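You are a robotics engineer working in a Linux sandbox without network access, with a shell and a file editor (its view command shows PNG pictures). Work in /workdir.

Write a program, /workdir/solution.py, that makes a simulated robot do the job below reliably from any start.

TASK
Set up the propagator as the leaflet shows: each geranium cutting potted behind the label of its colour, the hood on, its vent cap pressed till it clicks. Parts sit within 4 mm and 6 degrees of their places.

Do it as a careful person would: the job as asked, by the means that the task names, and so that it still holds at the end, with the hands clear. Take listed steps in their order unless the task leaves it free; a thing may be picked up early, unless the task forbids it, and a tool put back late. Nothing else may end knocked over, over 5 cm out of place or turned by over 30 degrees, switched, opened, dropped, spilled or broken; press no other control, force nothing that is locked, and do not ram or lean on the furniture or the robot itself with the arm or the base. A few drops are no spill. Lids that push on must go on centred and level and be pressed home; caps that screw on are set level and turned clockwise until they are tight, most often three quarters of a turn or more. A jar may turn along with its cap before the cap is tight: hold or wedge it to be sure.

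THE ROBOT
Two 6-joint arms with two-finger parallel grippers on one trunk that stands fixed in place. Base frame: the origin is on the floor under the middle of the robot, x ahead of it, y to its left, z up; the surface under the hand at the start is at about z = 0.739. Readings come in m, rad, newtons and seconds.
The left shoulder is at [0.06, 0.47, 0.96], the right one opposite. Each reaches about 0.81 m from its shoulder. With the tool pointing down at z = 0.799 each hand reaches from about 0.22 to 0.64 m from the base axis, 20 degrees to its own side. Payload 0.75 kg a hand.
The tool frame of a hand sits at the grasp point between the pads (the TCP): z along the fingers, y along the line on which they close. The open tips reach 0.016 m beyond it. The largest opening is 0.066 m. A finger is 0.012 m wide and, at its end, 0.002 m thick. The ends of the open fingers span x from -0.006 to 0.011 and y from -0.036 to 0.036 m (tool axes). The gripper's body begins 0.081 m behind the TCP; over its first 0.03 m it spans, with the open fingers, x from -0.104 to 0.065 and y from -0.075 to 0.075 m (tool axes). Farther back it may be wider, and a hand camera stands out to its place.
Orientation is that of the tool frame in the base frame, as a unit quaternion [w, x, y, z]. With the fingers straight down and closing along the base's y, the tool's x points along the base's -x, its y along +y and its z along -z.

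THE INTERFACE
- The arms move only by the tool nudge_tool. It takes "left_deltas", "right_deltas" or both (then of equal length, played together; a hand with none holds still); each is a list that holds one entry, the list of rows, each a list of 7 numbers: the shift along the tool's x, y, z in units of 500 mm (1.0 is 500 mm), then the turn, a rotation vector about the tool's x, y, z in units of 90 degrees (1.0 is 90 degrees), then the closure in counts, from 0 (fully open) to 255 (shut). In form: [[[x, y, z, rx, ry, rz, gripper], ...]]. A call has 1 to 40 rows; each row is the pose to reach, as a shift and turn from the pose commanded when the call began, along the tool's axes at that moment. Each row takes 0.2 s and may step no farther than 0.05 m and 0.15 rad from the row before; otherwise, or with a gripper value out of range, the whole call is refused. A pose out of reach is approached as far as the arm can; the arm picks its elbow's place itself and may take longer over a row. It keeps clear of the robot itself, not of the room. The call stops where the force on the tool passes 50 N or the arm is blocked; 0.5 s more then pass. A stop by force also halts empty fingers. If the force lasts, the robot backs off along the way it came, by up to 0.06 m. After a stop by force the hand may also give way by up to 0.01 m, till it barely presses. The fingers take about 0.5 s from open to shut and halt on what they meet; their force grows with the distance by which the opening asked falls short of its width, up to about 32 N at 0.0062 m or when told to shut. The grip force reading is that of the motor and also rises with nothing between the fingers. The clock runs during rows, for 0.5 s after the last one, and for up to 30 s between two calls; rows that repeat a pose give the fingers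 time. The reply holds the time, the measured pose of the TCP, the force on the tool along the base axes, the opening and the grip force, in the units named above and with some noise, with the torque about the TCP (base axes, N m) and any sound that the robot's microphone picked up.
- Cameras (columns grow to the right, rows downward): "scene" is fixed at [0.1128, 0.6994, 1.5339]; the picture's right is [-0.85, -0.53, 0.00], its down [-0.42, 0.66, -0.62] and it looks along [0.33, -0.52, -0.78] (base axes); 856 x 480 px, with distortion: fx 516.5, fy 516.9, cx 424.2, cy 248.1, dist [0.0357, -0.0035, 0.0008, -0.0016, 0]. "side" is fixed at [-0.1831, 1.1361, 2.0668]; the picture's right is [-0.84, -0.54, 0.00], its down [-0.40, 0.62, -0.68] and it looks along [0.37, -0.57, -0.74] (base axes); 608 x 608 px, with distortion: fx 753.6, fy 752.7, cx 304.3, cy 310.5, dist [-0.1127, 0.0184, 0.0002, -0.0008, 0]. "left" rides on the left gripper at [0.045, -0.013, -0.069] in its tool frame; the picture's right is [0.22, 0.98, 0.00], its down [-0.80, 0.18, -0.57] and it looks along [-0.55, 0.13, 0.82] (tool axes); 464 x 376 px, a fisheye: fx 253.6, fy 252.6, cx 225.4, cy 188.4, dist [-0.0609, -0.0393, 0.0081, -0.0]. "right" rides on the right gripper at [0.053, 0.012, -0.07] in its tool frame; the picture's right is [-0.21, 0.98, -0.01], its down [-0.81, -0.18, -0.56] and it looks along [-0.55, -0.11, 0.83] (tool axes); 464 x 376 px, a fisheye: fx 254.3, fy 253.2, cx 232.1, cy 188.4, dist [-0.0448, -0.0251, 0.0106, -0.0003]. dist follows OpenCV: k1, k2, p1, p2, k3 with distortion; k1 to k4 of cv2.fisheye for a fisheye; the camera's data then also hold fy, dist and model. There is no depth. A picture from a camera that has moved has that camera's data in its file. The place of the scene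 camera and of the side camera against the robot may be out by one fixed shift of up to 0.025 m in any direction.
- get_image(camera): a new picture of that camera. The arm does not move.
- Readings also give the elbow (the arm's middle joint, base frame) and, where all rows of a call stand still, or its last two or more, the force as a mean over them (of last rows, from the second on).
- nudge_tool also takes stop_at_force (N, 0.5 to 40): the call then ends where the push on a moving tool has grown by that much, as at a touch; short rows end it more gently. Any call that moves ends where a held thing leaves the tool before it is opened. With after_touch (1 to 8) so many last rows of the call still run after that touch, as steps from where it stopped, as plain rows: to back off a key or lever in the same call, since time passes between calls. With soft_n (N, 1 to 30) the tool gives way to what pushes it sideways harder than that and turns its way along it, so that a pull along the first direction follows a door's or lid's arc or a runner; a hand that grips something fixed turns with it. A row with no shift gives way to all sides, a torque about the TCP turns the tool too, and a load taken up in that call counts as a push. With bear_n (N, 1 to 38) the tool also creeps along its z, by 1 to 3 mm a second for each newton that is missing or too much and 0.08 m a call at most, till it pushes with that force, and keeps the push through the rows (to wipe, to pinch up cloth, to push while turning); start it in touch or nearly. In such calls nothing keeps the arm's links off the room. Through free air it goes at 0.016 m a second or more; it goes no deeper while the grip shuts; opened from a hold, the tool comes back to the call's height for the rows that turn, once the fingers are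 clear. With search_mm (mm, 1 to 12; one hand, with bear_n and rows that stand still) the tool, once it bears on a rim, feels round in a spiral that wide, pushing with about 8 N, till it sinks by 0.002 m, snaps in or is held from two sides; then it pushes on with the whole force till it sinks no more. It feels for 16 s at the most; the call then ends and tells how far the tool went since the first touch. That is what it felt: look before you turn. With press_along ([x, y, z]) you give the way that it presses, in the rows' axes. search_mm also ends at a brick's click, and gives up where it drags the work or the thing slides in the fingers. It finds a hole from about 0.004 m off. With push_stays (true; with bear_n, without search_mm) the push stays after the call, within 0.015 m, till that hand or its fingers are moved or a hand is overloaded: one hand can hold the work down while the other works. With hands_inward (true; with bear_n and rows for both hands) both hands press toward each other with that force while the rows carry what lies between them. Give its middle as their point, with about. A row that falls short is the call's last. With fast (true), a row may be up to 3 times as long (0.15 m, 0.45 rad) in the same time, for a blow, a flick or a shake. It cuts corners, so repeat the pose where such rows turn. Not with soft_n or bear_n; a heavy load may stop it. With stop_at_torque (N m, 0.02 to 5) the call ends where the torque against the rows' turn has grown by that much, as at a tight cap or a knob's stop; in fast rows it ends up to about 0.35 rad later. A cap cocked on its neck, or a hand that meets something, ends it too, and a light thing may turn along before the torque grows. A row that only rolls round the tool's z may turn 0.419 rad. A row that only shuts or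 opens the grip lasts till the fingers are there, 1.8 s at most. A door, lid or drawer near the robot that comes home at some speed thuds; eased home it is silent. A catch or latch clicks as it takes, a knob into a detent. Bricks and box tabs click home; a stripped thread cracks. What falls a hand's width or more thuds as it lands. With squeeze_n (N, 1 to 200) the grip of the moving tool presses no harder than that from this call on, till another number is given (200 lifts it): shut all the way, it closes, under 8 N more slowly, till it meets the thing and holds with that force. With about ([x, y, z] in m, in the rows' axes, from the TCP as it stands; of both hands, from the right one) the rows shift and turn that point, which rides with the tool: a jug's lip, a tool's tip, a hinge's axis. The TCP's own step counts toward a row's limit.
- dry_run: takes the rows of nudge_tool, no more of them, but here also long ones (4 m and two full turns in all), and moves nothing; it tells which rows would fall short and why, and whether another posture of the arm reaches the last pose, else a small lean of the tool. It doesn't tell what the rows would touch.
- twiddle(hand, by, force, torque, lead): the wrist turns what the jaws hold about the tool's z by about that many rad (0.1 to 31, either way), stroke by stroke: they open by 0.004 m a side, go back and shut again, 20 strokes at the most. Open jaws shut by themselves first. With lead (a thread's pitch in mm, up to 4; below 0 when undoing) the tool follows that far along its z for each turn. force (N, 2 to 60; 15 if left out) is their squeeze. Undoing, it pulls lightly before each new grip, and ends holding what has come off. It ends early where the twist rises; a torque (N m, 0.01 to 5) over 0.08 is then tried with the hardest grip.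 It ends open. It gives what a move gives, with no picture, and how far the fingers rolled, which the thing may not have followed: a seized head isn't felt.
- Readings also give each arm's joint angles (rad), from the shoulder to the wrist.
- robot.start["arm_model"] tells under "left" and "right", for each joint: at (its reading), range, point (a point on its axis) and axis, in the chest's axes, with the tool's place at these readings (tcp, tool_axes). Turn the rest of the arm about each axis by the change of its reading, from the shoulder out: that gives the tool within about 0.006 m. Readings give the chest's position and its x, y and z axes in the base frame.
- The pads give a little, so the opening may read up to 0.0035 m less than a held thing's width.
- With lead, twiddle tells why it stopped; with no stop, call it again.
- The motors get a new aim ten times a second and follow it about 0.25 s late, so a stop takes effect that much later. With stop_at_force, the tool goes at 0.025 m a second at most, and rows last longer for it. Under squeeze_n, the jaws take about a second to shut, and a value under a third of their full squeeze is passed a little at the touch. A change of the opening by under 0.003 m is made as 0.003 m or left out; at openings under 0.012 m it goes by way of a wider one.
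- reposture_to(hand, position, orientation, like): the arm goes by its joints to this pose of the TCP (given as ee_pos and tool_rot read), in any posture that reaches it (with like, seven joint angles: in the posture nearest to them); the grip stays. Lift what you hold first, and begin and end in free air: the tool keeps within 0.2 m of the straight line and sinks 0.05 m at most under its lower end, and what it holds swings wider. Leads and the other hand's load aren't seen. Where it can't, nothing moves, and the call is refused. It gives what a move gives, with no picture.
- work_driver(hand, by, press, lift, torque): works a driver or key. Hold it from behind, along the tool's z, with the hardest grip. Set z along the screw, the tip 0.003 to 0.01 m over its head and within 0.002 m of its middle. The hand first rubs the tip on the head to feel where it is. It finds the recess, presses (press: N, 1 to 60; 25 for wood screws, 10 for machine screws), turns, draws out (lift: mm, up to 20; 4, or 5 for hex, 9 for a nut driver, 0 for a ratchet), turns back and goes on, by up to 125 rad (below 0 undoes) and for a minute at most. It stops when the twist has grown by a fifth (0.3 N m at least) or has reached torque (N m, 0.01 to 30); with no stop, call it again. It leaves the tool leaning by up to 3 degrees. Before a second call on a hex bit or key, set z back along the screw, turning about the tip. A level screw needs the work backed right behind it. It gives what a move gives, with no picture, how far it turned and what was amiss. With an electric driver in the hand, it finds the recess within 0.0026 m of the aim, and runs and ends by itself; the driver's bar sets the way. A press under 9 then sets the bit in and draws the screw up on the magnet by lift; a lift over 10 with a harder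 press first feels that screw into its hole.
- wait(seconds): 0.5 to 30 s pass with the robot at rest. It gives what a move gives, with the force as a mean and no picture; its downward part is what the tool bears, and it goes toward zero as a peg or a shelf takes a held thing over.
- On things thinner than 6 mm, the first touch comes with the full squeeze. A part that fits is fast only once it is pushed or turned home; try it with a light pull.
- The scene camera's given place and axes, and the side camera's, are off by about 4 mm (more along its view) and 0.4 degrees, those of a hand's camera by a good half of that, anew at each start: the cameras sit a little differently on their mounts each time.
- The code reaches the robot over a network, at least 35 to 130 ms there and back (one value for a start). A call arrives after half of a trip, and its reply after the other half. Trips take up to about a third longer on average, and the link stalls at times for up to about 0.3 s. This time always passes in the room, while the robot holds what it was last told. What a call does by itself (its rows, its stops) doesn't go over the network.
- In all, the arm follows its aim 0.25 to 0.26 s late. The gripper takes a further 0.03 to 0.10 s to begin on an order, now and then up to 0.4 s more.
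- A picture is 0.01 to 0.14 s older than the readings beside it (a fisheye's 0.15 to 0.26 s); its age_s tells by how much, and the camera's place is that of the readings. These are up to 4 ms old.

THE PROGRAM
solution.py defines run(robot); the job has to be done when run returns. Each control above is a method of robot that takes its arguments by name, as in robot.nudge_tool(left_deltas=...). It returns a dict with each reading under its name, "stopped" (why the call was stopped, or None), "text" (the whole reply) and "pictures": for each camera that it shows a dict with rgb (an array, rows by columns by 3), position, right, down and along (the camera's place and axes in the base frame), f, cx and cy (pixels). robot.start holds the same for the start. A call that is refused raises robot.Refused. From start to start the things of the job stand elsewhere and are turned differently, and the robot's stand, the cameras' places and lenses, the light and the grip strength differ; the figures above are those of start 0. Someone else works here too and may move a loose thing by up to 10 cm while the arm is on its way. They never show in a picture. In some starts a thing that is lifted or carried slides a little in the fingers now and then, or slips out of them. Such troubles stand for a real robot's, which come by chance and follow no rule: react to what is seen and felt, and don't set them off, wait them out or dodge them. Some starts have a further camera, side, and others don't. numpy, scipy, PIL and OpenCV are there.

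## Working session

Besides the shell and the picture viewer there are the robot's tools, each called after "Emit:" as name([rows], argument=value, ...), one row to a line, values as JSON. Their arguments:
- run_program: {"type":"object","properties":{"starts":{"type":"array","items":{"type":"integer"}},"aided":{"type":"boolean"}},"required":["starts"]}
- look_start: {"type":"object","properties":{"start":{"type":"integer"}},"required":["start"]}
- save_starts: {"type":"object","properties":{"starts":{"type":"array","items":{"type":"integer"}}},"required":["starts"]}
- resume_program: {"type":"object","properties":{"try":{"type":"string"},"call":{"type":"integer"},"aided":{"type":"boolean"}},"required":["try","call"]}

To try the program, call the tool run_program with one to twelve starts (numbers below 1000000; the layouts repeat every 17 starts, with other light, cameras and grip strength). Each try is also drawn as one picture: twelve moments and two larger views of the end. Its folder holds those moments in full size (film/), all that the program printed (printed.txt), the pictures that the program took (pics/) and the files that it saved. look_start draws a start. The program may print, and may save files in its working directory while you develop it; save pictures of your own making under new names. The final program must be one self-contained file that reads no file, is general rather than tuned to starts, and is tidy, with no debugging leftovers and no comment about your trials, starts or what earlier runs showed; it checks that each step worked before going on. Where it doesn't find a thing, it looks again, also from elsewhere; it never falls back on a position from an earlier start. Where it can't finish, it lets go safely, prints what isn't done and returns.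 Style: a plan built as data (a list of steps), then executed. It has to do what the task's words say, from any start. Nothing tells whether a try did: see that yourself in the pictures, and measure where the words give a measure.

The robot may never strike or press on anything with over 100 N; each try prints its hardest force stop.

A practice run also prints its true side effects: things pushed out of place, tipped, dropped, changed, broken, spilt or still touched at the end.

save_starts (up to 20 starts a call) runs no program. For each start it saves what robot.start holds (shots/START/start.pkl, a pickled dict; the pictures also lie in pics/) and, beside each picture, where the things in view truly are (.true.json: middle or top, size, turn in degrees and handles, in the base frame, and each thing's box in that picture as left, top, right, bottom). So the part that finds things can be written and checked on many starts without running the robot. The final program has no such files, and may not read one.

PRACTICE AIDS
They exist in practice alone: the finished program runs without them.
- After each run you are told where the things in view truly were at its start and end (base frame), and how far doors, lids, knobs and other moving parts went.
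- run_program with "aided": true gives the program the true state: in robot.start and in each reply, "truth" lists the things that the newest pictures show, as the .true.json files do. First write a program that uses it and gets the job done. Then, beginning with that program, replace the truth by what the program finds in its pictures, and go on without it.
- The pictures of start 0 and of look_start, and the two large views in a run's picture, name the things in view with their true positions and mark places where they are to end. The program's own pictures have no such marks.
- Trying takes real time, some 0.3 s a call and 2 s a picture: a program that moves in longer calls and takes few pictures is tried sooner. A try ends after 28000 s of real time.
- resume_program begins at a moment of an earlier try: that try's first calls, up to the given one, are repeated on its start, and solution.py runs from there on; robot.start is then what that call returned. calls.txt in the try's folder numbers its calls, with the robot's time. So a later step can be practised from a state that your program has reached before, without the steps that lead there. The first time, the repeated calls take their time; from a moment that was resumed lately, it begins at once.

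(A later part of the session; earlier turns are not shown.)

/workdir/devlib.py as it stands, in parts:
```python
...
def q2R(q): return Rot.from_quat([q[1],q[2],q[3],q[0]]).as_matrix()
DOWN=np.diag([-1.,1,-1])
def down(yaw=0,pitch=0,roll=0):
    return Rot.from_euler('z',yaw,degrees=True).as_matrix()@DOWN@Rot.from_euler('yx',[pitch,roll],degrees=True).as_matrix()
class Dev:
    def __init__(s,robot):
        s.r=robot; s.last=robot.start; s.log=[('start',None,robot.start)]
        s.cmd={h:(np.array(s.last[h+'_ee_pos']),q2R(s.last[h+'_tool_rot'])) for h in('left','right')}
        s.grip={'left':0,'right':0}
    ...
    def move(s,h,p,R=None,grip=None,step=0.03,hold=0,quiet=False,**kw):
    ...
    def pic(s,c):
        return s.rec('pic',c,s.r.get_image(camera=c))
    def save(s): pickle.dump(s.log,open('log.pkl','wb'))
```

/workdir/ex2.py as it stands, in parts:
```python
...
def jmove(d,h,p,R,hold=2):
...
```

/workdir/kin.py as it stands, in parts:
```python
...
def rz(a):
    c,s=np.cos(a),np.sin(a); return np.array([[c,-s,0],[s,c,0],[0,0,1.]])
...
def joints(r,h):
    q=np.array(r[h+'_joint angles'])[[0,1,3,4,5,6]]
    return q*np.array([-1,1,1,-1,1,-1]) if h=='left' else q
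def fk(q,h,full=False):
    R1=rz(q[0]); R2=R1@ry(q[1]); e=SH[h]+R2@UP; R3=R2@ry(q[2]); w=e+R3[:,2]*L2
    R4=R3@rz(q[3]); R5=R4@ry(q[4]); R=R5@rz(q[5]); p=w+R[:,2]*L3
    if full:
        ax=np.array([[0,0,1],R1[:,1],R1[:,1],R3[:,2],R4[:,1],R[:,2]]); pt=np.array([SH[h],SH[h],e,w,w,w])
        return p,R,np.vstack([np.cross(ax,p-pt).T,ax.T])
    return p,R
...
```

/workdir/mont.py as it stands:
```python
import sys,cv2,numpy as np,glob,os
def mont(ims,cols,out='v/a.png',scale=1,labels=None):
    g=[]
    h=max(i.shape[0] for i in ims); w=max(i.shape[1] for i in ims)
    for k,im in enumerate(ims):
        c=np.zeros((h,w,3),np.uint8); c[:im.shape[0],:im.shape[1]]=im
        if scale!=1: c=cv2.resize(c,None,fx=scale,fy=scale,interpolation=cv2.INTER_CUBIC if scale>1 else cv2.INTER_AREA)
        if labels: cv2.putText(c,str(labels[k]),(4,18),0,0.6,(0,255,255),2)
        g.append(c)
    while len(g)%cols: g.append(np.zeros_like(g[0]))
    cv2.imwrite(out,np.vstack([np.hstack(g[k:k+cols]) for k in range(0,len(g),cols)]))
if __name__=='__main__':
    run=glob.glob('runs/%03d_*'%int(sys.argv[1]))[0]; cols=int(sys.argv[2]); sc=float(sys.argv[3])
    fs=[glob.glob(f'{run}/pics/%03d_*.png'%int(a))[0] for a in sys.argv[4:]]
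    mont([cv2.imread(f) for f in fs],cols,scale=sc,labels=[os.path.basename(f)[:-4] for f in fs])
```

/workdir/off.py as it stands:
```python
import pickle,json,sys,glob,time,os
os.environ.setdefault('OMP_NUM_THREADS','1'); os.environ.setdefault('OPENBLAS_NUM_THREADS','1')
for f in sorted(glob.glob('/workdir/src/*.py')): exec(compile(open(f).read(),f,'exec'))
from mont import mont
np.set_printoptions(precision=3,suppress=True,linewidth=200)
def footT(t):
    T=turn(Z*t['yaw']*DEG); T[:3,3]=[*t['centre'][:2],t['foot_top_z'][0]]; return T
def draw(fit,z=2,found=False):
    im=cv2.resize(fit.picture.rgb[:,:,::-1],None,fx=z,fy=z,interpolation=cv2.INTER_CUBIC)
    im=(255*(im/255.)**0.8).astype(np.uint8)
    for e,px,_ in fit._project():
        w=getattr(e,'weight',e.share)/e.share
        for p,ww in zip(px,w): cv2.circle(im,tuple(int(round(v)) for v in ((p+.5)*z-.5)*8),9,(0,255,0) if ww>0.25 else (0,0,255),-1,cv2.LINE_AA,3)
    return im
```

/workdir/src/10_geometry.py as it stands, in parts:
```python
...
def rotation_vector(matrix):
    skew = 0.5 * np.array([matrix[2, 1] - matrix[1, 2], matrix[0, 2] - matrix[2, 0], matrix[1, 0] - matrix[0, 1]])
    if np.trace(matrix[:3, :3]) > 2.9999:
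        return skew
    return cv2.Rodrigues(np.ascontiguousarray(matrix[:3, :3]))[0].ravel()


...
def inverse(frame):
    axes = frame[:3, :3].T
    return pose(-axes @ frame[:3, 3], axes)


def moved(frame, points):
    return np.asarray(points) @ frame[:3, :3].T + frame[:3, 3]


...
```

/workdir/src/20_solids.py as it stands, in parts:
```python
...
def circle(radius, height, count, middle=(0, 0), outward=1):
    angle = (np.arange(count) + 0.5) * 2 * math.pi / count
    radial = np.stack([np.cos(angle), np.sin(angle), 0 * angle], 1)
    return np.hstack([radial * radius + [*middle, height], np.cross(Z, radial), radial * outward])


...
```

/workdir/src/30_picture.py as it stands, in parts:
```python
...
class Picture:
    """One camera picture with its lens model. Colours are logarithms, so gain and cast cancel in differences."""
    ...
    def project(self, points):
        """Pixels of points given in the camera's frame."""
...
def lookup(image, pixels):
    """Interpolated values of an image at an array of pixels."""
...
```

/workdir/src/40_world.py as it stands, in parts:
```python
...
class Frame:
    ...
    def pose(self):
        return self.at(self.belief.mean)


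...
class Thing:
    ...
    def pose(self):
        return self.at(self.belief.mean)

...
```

View /workdir/v/a.png

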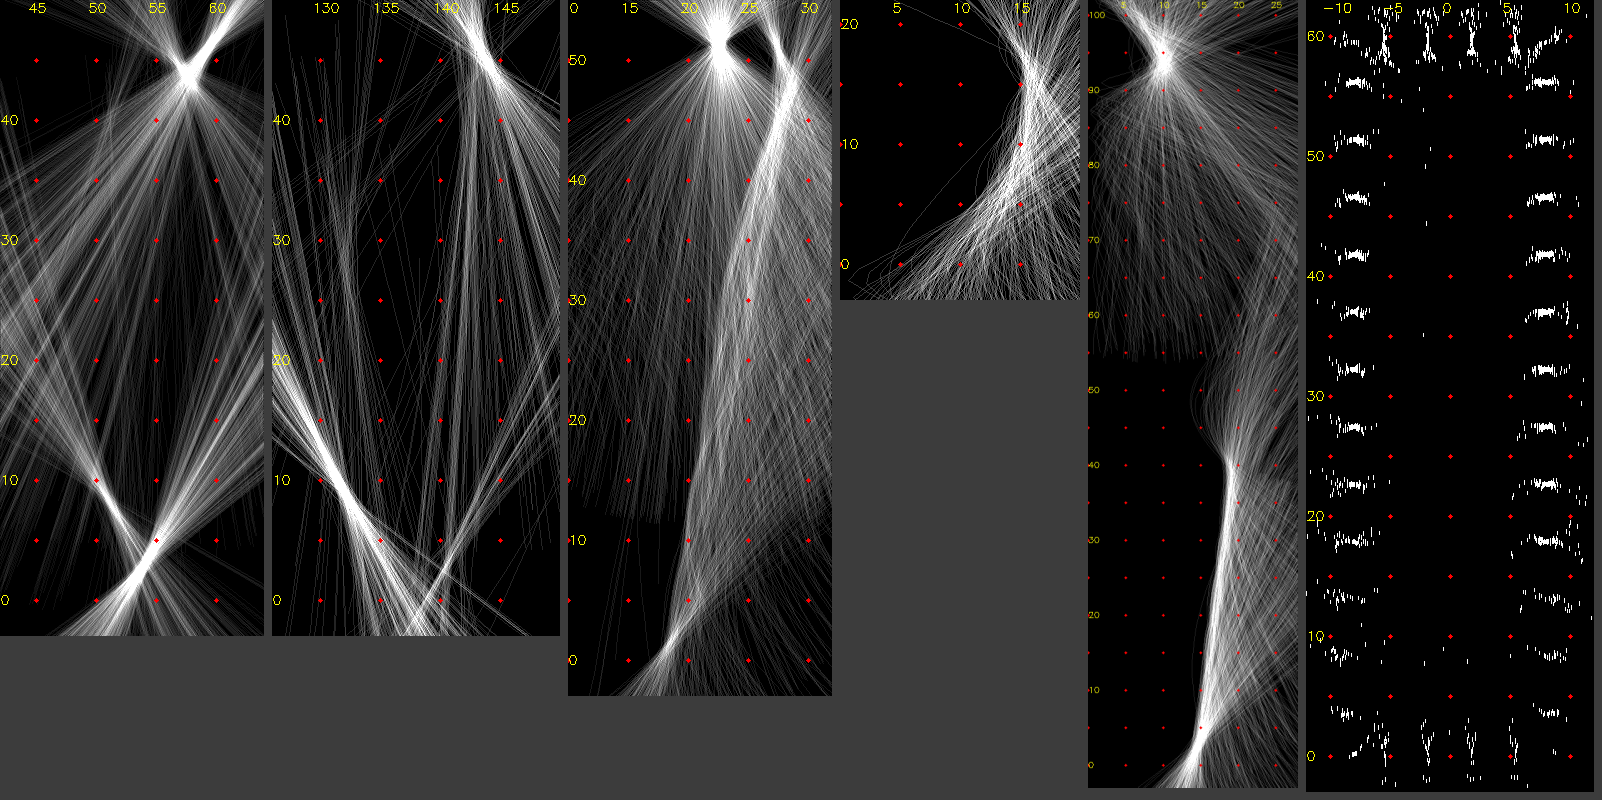

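```bash
cd /workdir; cat > ex3.py <<'E'
def run(robot):
    d=Dev(robot)
    try:
        for h,p in(('right',[0.45,-0.25,0.98]),('left',[0.45,0.45,0.98])):
            r=d.rec('move',(h,np.array(p),DOWN,0,{}),robot.reposture_to(hand=h,position=p,orientation=[0,0,1,0])); d.cmd[h]=(np.array(p),DOWN)
        for h,p,R in(('left',[0.62,0.75,0.86],down(30,-15)),('right',[0.55,-0.45,0.86],down(-10,-15))):
            jmove(d,h,p,R)
            for g in (0,40,80,120,160,200,240,255,0):
                d.move(h,p,grip=g,hold=2,quiet=True); d.pic(h)
        jmove(d,'right',[0.40,-0.1,0.93],down(90,-35))
        for yaw in (0,-90,-45,90):
            jmove(d,'left',[0.40,0.07,0.94],down(yaw)); d.pic('right')
    finally: d.save()
E
cat devlib.py kin.py <(sed -n '1,/^def run/p' ex2.py | head -n -1) ex3.py > solution.py
cat > kerr.py <<'E'
from off import *
import kin
from scipy.optimize import least_squares
for run in sys.argv[1:]:
    rec=pickle.load(open(f'cal_{run}.pkl','rb'))
    for h in('left','right'):
        R=[r for r in rec if r['cam']==h]
        print(run,h)
        for r in R[:10]:
            q=kin.joints(r['rd'],h); p,Rt=kin.fk(q,h); T=pose(p,Rt); E=inverse(T)@r['C']@inverse(r['told'])@T
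            w=rotation_vector(E); Ra=kin.rz(q[0])
            print(q.round(2),'tool',(E[:3,3]*1000).round(1),(w/DEG).round(1),'arm',(Ra.T@Rt@E[:3,3]*1000).round(1),(Ra.T@Rt@w/DEG).round(1),'sd',(np.sqrt(np.diag(np.linalg.inv(r['H'])))[:3].max()*1000).round(1))
E
python3 kerr.py 003_start15 003_start2
```

```text
003_start15 left
[-0.24  0.58  1.14 -0.33  1.51  1.3 ] tool [-4.2  2.8 -2.6] [ 0.1 -2.6 -3.9] arm [ 4.2 -2.2  3.2] [-2.1  0.7  4.1] sd 0.4
[-1.    0.35  1.64  0.13  1.43 -0.68] tool [1.7 0.7 1.7] [ 2.1  1.4 -4.3] arm [-2.2 -0.2 -1.1] [-1.3 -0.7  4.8] sd 0.3
[-0.37 -0.18  2.14 -0.16  1.16  0.31] tool [-3.  -0.6  0.4] [ 2.  -1.2 -4.9] arm [ 2.7 -1.3 -0.1] [-2.3  0.   4.9] sd 0.3
[-0.76  0.75  1.08 -0.25  1.59  0.39] tool [-1.8  0.4 -0.8] [ 2.4 -1.6 -3.9] arm [ 2.  -0.1  0.3] [-1.6  0.4  4.5] sd 0.3
[-1.39  0.81  0.79  0.52  1.56  2.52] tool [-4.6  1.7  3.1] [-2.1 -1.8 -4. ] arm [-2.9 -1.9 -4.7] [-2.7 -1.8  3.6] sd 0.5
[-1.2   0.48  1.58  0.49  1.26  0.53] tool [-1.  -1.9  3.4] [ 2.2 -1.2 -4.7] arm [-1.  -0.4 -3.9] [-1.8 -1.7  4.7] sd 0.3
[-0.9   0.19  2.13  1.    0.51  0.47] tool [ 2.2 -1.8  2. ] [ 0.9 -0.4 -6. ] arm [-1.3  2.5 -1.9] [-3.4 -1.8  4.8] sd 0.2
[-1.2   0.74  1.    0.49  1.73  1.3 ] tool [-4.6 -0.6  4.3] [ 0.7 -2.5 -3.5] arm [-1.1 -2.  -5.9] [-1.4 -1.8  3.7] sd 0.3
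[-0.98  0.31  1.62  0.22  1.12 -1.45] tool [-0.5  4.4  1.4] [ 0.3  2.  -5. ] arm [-4.   1.7 -1.5] [-2.5 -0.9  4.7] sd 0.3
[-1.16  0.8   0.78  0.17  1.54 -1.38] tool [-0.4  4.   1. ] [ 0.6  2.3 -4.1] arm [-3.8  1.4 -0.9] [-2.4 -0.8  3.9] sd 0.3
003_start15 right
[ 0.86  0.05  1.84 -0.03  0.86 -1.08] tool [-5.8  0.3  0. ] [ 0.7  1.9 -4.8] arm [2.3 5.3 0.8] [-3.7  0.4  3.6] sd 0.4
[ 0.58  0.84  0.92  0.58  1.42 -0.68] tool [0.  1.9 5.8] [ 1.7  2.2 -3.6] arm [-1.1  4.5 -4. ] [-2.6 -1.2  3.5] sd 0.2
[ 1.26  0.69  1.09 -0.3   1.3   0.1 ] tool [-5.3  3.4 -1.1] [ 2.3  0.1 -3.8] arm [5.3 3.4 0.4] [-2.5  1.2  3.4] sd 0.3
[ 1.39  0.74  1.01 -0.66  1.27  0.12] tool [-7.1  2.9 -4.3] [ 2.1 -0.1 -3.8] arm [6.4 5.5 2.7] [-2.7  2.   2.8] sd 0.3
[ 1.1   0.83  0.69 -0.38  1.71 -0.11] tool [-4.3  3.4 -2.1] [ 2.5  0.5 -2.8] arm [4.2 4.1 0.2] [-2.3  1.3  2.7] sd 0.4
[ 0.57  0.85  0.82  0.59  1.51 -1.3 ] tool [-1.4  2.5  5.3] [ 0.2  3.  -3.4] arm [-2.   4.7 -3.2] [-2.9 -1.3  3.3] sd 0.3
[0.74 0.66 1.26 0.45 1.05 0.35] tool [0.7 1.7 4.5] [ 2.1 -0.1 -4.4] arm [ 1.1  3.4 -3.3] [-2.7 -0.7  3.9] sd 0.2
[0.82 0.55 1.47 0.54 0.84 0.7 ] tool [1.5 0.3 4.3] [ 1.5 -0.5 -4.7] arm [ 0.7  3.  -3.4] [-2.7 -0.8  4. ] sd 0.2
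[ 0.83  0.3   1.77 -0.54  0.47 -0.78] tool [-9.5 -0.6 -1. ] [ 0.8  1.  -5.3] arm [3.4 8.9 1.2] [-4.1  0.8  3.5] sd 0.5
[ 0.54  0.57  1.45  0.65  1.1  -0.66] tool [0.8 2.5 5.2] [ 1.5  1.9 -4.3] arm [-1.2  4.5 -3.4] [-2.6 -1.2  4. ] sd 0.3
003_start2 left
[-0.29  0.59  1.12 -0.33  1.51  1.25] tool [0.2 0.2 2.9] [-3.4  0.8 -0.8] arm [-0.1 -0.7 -2.8] [ 2.  -2.5  1.6] sd 0.3
[-1.03  0.42  1.54  0.12  1.47 -0.69] tool [ 2.2 -8.   0.4] [ 0.2 -3.3 -0.8] arm [ 2.8 -7.5 -2.2] [ 2.  -2.8 -0.1] sd 0.3
[-0.44 -0.16  2.11 -0.16  1.16  0.24] tool [ 0.9 -0.7  1. ] [-2.3 -2.4 -0.3] arm [-1.  -0.7 -1. ] [ 1.8 -2.7  0.8] sd 0.3
[-0.8   0.82  0.94 -0.26  1.64  0.34] tool [-3.  -3.   6.3] [-3.  -1.9 -1.1] arm [ 0.3 -5.4 -5.4] [ 2.5 -2.4  1.2] sd 0.3
[-1.21  0.56  1.46  0.47  1.32  0.54] tool [-10.1  -0.2  -4.7] [-3.1 -1.6 -0.6] arm [ 8.  -7.8  0.1] [ 1.3 -3.1 -1.1] sd 0.3
[-0.94  0.23  2.06  0.97  0.55  0.48] tool [-14.6   2.2  -6.8] [-2.2 -2.3  0.4] arm [  4.3 -15.4   2.6] [-0.8 -2.2 -2.2] sd 0.3
[-1.22  0.85  0.81  0.5   1.8   1.33] tool [-7.8  6.2 -5. ] [-3.5  1.1 -1.3] arm [ 8.7 -6.8 -1. ] [ 2.1 -3.1 -0.9] sd 0.3
[-1.01  0.38  1.53  0.22  1.16 -1.48] tool [10.3 -5.9 -1.8] [ 2.4 -1.8 -0.2] arm [  4.  -11.3  -0.1] [ 1.4 -2.7 -0.2] sd 0.3
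[-1.18  0.54  1.28  0.32  1.38 -2.16] tool [13.7 -0.5 -2.7] [ 3.   0.2 -0.6] arm [  7.3 -11.8  -1.4] [ 1.4 -2.8 -0.3] sd 0.3
[-1.25  0.53  1.39  0.58  1.07  2.35] tool [ 3.6 16.3 -6.2] [-1.3  3.2 -0.1] arm [ 10.6 -14.1   1.9] [ 0.7 -3.  -1.4] sd 0.4
003_start2 right
[ 1.08  1.    0.68 -0.51  1.23 -2.49] tool [-2.   4.  -3.6] [ 3.3 -2.4  2.2] arm [-4.7 -0.7  3.3] [ 4.5 -0.4 -1.1] sd 0.3
[1.12 0.96 0.62 0.   1.46 0.15] tool [ 4.9  0.8 -9.6] [-5.  -0.3  1.1] arm [-5.7  1.5  9.1] [ 4.9 -1.  -0.6] sd 0.3
[ 1.08  0.76  0.89 -0.37  1.61 -0.1 ] tool [ 6.9  3.8 -3. ] [-5.  -0.9  0.4] arm [-7.   4.1  2.4] [ 5.  -0.6 -0.8] sd 0.4
[ 0.53  0.75  0.96  0.59  1.48 -1.36] tool [ -1.1  -1.4 -16.2] [ 0.2 -5.3  0.4] arm [ 1.9 -8.4 13.8] [ 5.  -1.1 -1.3] sd 0.3
[ 1.31  0.92  0.7  -0.49  1.69 -1.21] tool [ 0.2  5.8 -1.5] [-1.6 -4.8  0.1] arm [-5.2  2.7  1.3] [ 4.9 -0.5 -0.8] sd 0.4
[0.79 0.5  1.56 0.56 0.83 0.64] tool [ -1.1   4.9 -14.1] [-3.7  0.8  3.3] arm [-0.1 -4.1 14.4] [ 3.8 -1.3 -3. ] sd 0.3
[0.91 0.93 0.64 0.34 1.51 1.74] tool [  5.6  -1.1 -14.2] [-0.8  4.9  0.6] arm [-1.   0.6 15.3] [ 4.7 -1.4 -0.8] sd 0.4
[ 0.49  0.57  1.5   0.66  1.1  -0.72] tool [ -4.5  -0.  -15.6] [-2.6 -4.   2.1] arm [ 3.3 -7.1 14.2] [ 4.2 -1.2 -3. ] sd 0.3
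[ 1.36  0.5   1.41 -0.55  0.93 -2.08] tool [-2.1  5.2 -5.4] [ 1.8 -2.7  3.4] arm [-6.8 -0.1  3.7] [ 4.2 -0.6 -2. ] sd 0.6
[ 1.27  0.33  1.91 -0.8   0.92  0.22] tool [11.4  5.4 -2.6] [-4.   0.7  3.3] arm [-12.6   2.6  -0.6] [ 4.1 -0.3 -3.2] sd 0.3
```

Emit:
run_program(starts=[3], aided=true)

```text
start 3: the program ran to its end; ended at 55 s after 50 calls; force stops 0; side effects: none; picture: runs/004_start3/film.png
truly, at the start (base frame, m): propagator base middle [0.501, 0.128, 0.769], turned -86.0 degrees; pot grid middle [0.356, 0.111, 0.75], turned -91.0 degrees; clay pot middle [0.33, 0.309, 0.772], turned -77.0 degrees; red geranium cutting middle [0.485, -0.154, 0.795], turned -123.0 degrees; red plant label middle [0.605, 0.402, 0.782], turned -133.0 degrees; clay pot middle [0.325, 0.464, 0.772], turned -55.0 degrees; white geranium cutting middle [0.424, -0.177, 0.795], turned -61.0 degrees; white plant label middle [0.535, 0.327, 0.782], turned 51.0 degrees; clay pot middle [0.459, 0.365, 0.772], turned -165.0 degrees; pink geranium cutting middle [0.435, -0.094, 0.795], turned -73.0 degrees; pink plant label middle [0.556, 0.372, 0.782], turned -123.0 degrees; clay pot middle [0.43, 0.452, 0.772], turned -85.0 degrees; purple geranium cutting middle [0.344, -0.085, 0.795], turned -105.0 degrees; purple plant label middle [0.627, 0.437, 0.782], turned 62.0 degrees; clear hood middle [0.652, 0.111, 0.802], turned -86.0 degrees; vent cap middle [0.632, -0.142, 0.755], turned -84.0 degrees
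truly, at the end (base frame, m): propagator base middle [0.501, 0.128, 0.769], turned -86.0 degrees; pot grid middle [0.356, 0.111, 0.75], turned -91.0 degrees; clay pot middle [0.33, 0.309, 0.772], turned -77.0 degrees; red geranium cutting middle [0.485, -0.154, 0.795], turned -123.0 degrees; red plant label middle [0.605, 0.402, 0.782], turned -133.0 degrees; clay pot middle [0.325, 0.464, 0.772], turned -55.0 degrees; white geranium cutting middle [0.424, -0.177, 0.795], turned -61.0 degrees; white plant label middle [0.535, 0.327, 0.782], turned 51.0 degrees; clay pot middle [0.459, 0.365, 0.772], turned -165.0 degrees; pink geranium cutting middle [0.435, -0.094, 0.795], turned -73.0 degrees; pink plant label middle [0.556, 0.372, 0.782], turned -123.0 degrees; clay pot middle [0.43, 0.452, 0.772], turned -85.0 degrees; purple geranium cutting middle [0.344, -0.085, 0.795], turned -105.0 degrees; purple plant label middle [0.627, 0.437, 0.782], turned 62.0 degrees; clear hood middle [0.652, 0.111, 0.802], turned -86.0 degrees; vent cap middle [0.632, -0.142, 0.755], turned -84.0 degrees
```

```bash
cd /workdir; python3 - <<'E'
from off import *
L=pickle.load(open('runs/004_start3/log.pkl','rb'))
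P=[l[2]['pictures'][l[1]]['rgb'][:,:,::-1] for l in L if l[0]=='pic']
g=lambda im:(255*(im/255.)**0.55).astype(np.uint8)
mont([g(P[i]) for i in (0,3,5,7,9,12,14,16,18,19,20,21)],4)
E
```

```text
(no output)
```

View /workdir/v/a.png

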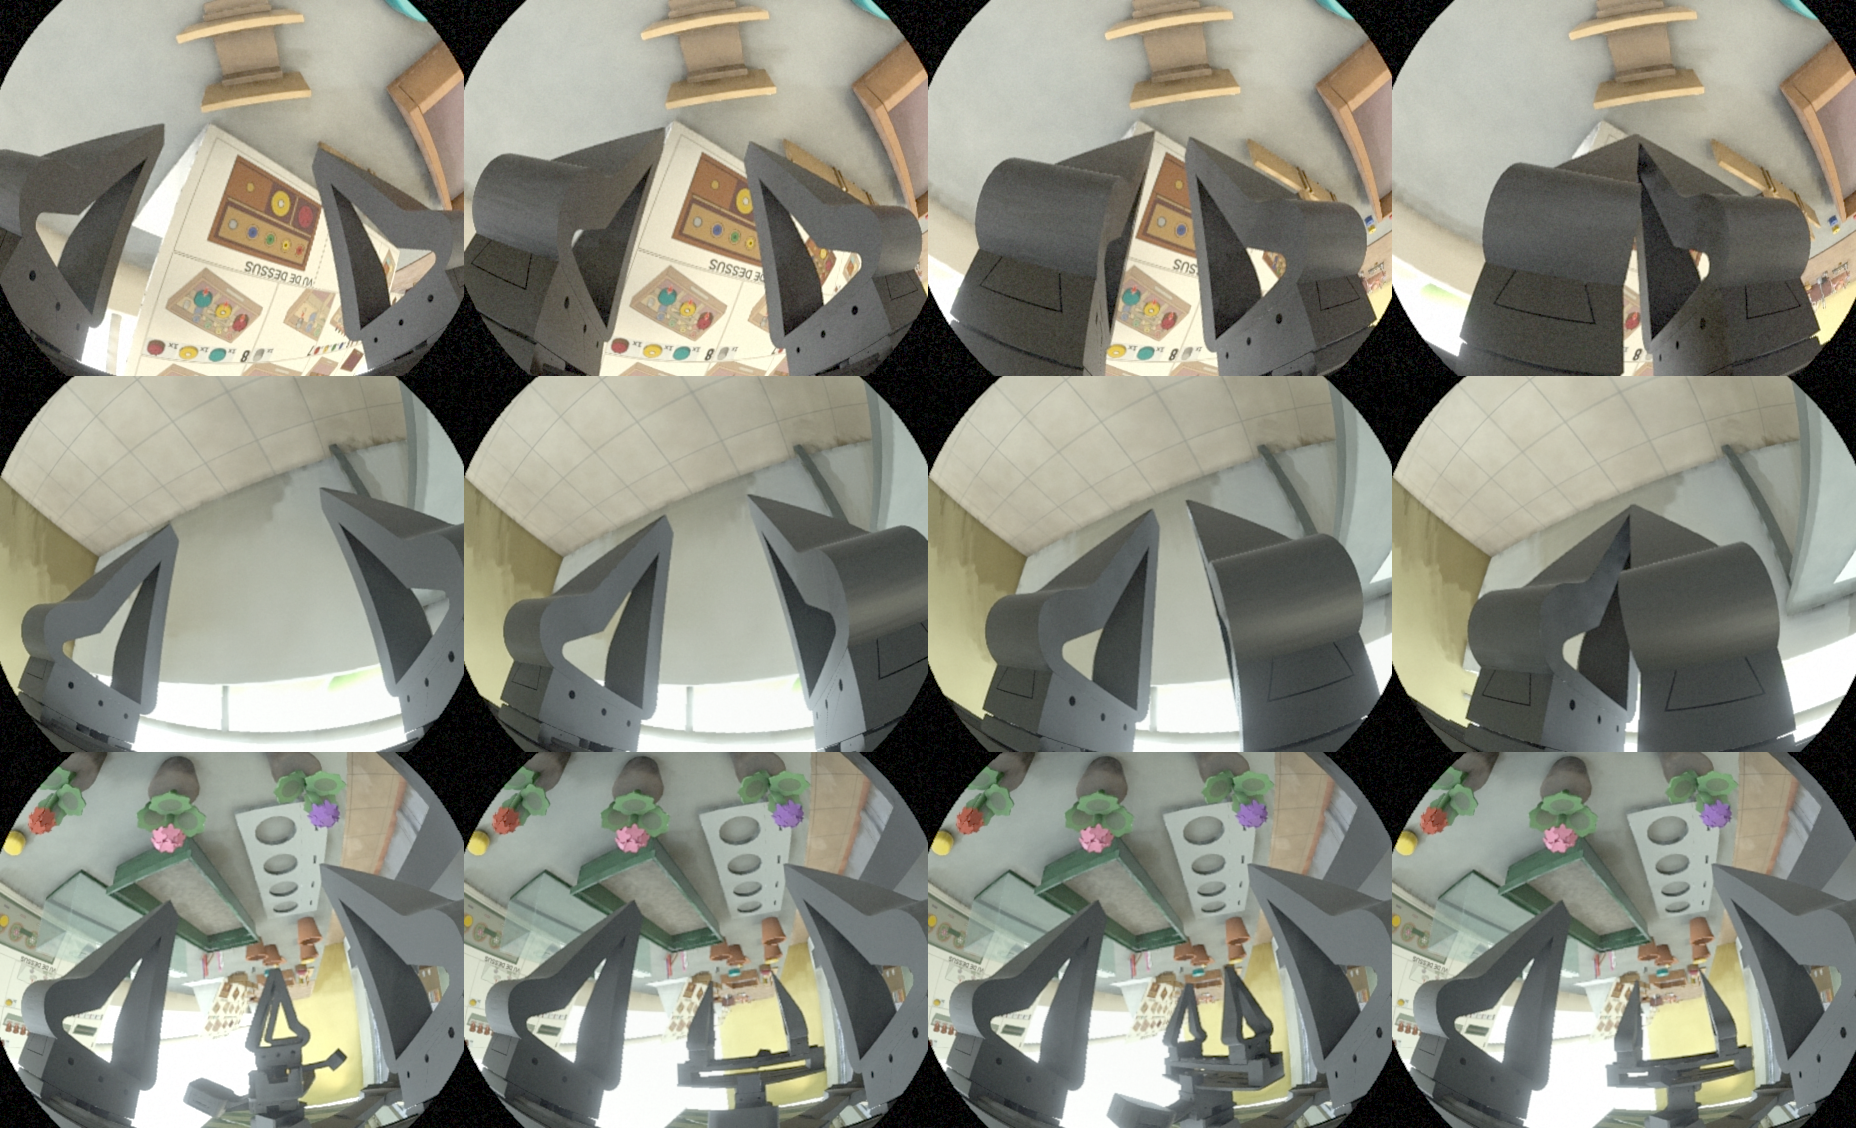

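```bash
cd /workdir; python3 - <<'E'
from off import *
from devlib import q2R
xs,zs=np.meshgrid(np.arange(-35,40,1/6),np.arange(-85,25,1/6))
acc={}
for s in range(17):
    d=pickle.load(open(f'shots/{s}/start.pkl','rb'))
    for h in('left','right'):
        pic=Picture(h,d['pictures'][h]); M=inverse(pic.told)@pose(d[h+'_ee_pos'],q2R(d[h+'_tool_rot']))
        for side in(-1,1):
            P=np.stack([xs,side*(33+(16-zs)*0.03),zs],-1)*MM
            acc.setdefault((h,side),[]).append(lookup(pic.rgb[:,:,::-1].astype(np.float32),pic.project(moved(M,P))))
out=[]
for k,v in acc.items():
    im=(255*(np.mean(v,0)/255)**.6).astype(np.uint8).copy()
    for x in range(-30,40,10):
        cv2.putText(im,str(x),((x+35)*6-10,12),0,.45,(0,0,255))
        for z in range(-80,25,10): cv2.circle(im,((x+35)*6,(z+85)*6),2,(0,0,255),-1); cv2.putText(im,str(z),(0,(z+85)*6),0,.4,(0,0,255))
    out.append(im)
mont(out,4,labels=None); print(list(acc))
E
```

```text
[('left', -1), ('left', 1), ('right', -1), ('right', 1)]
```

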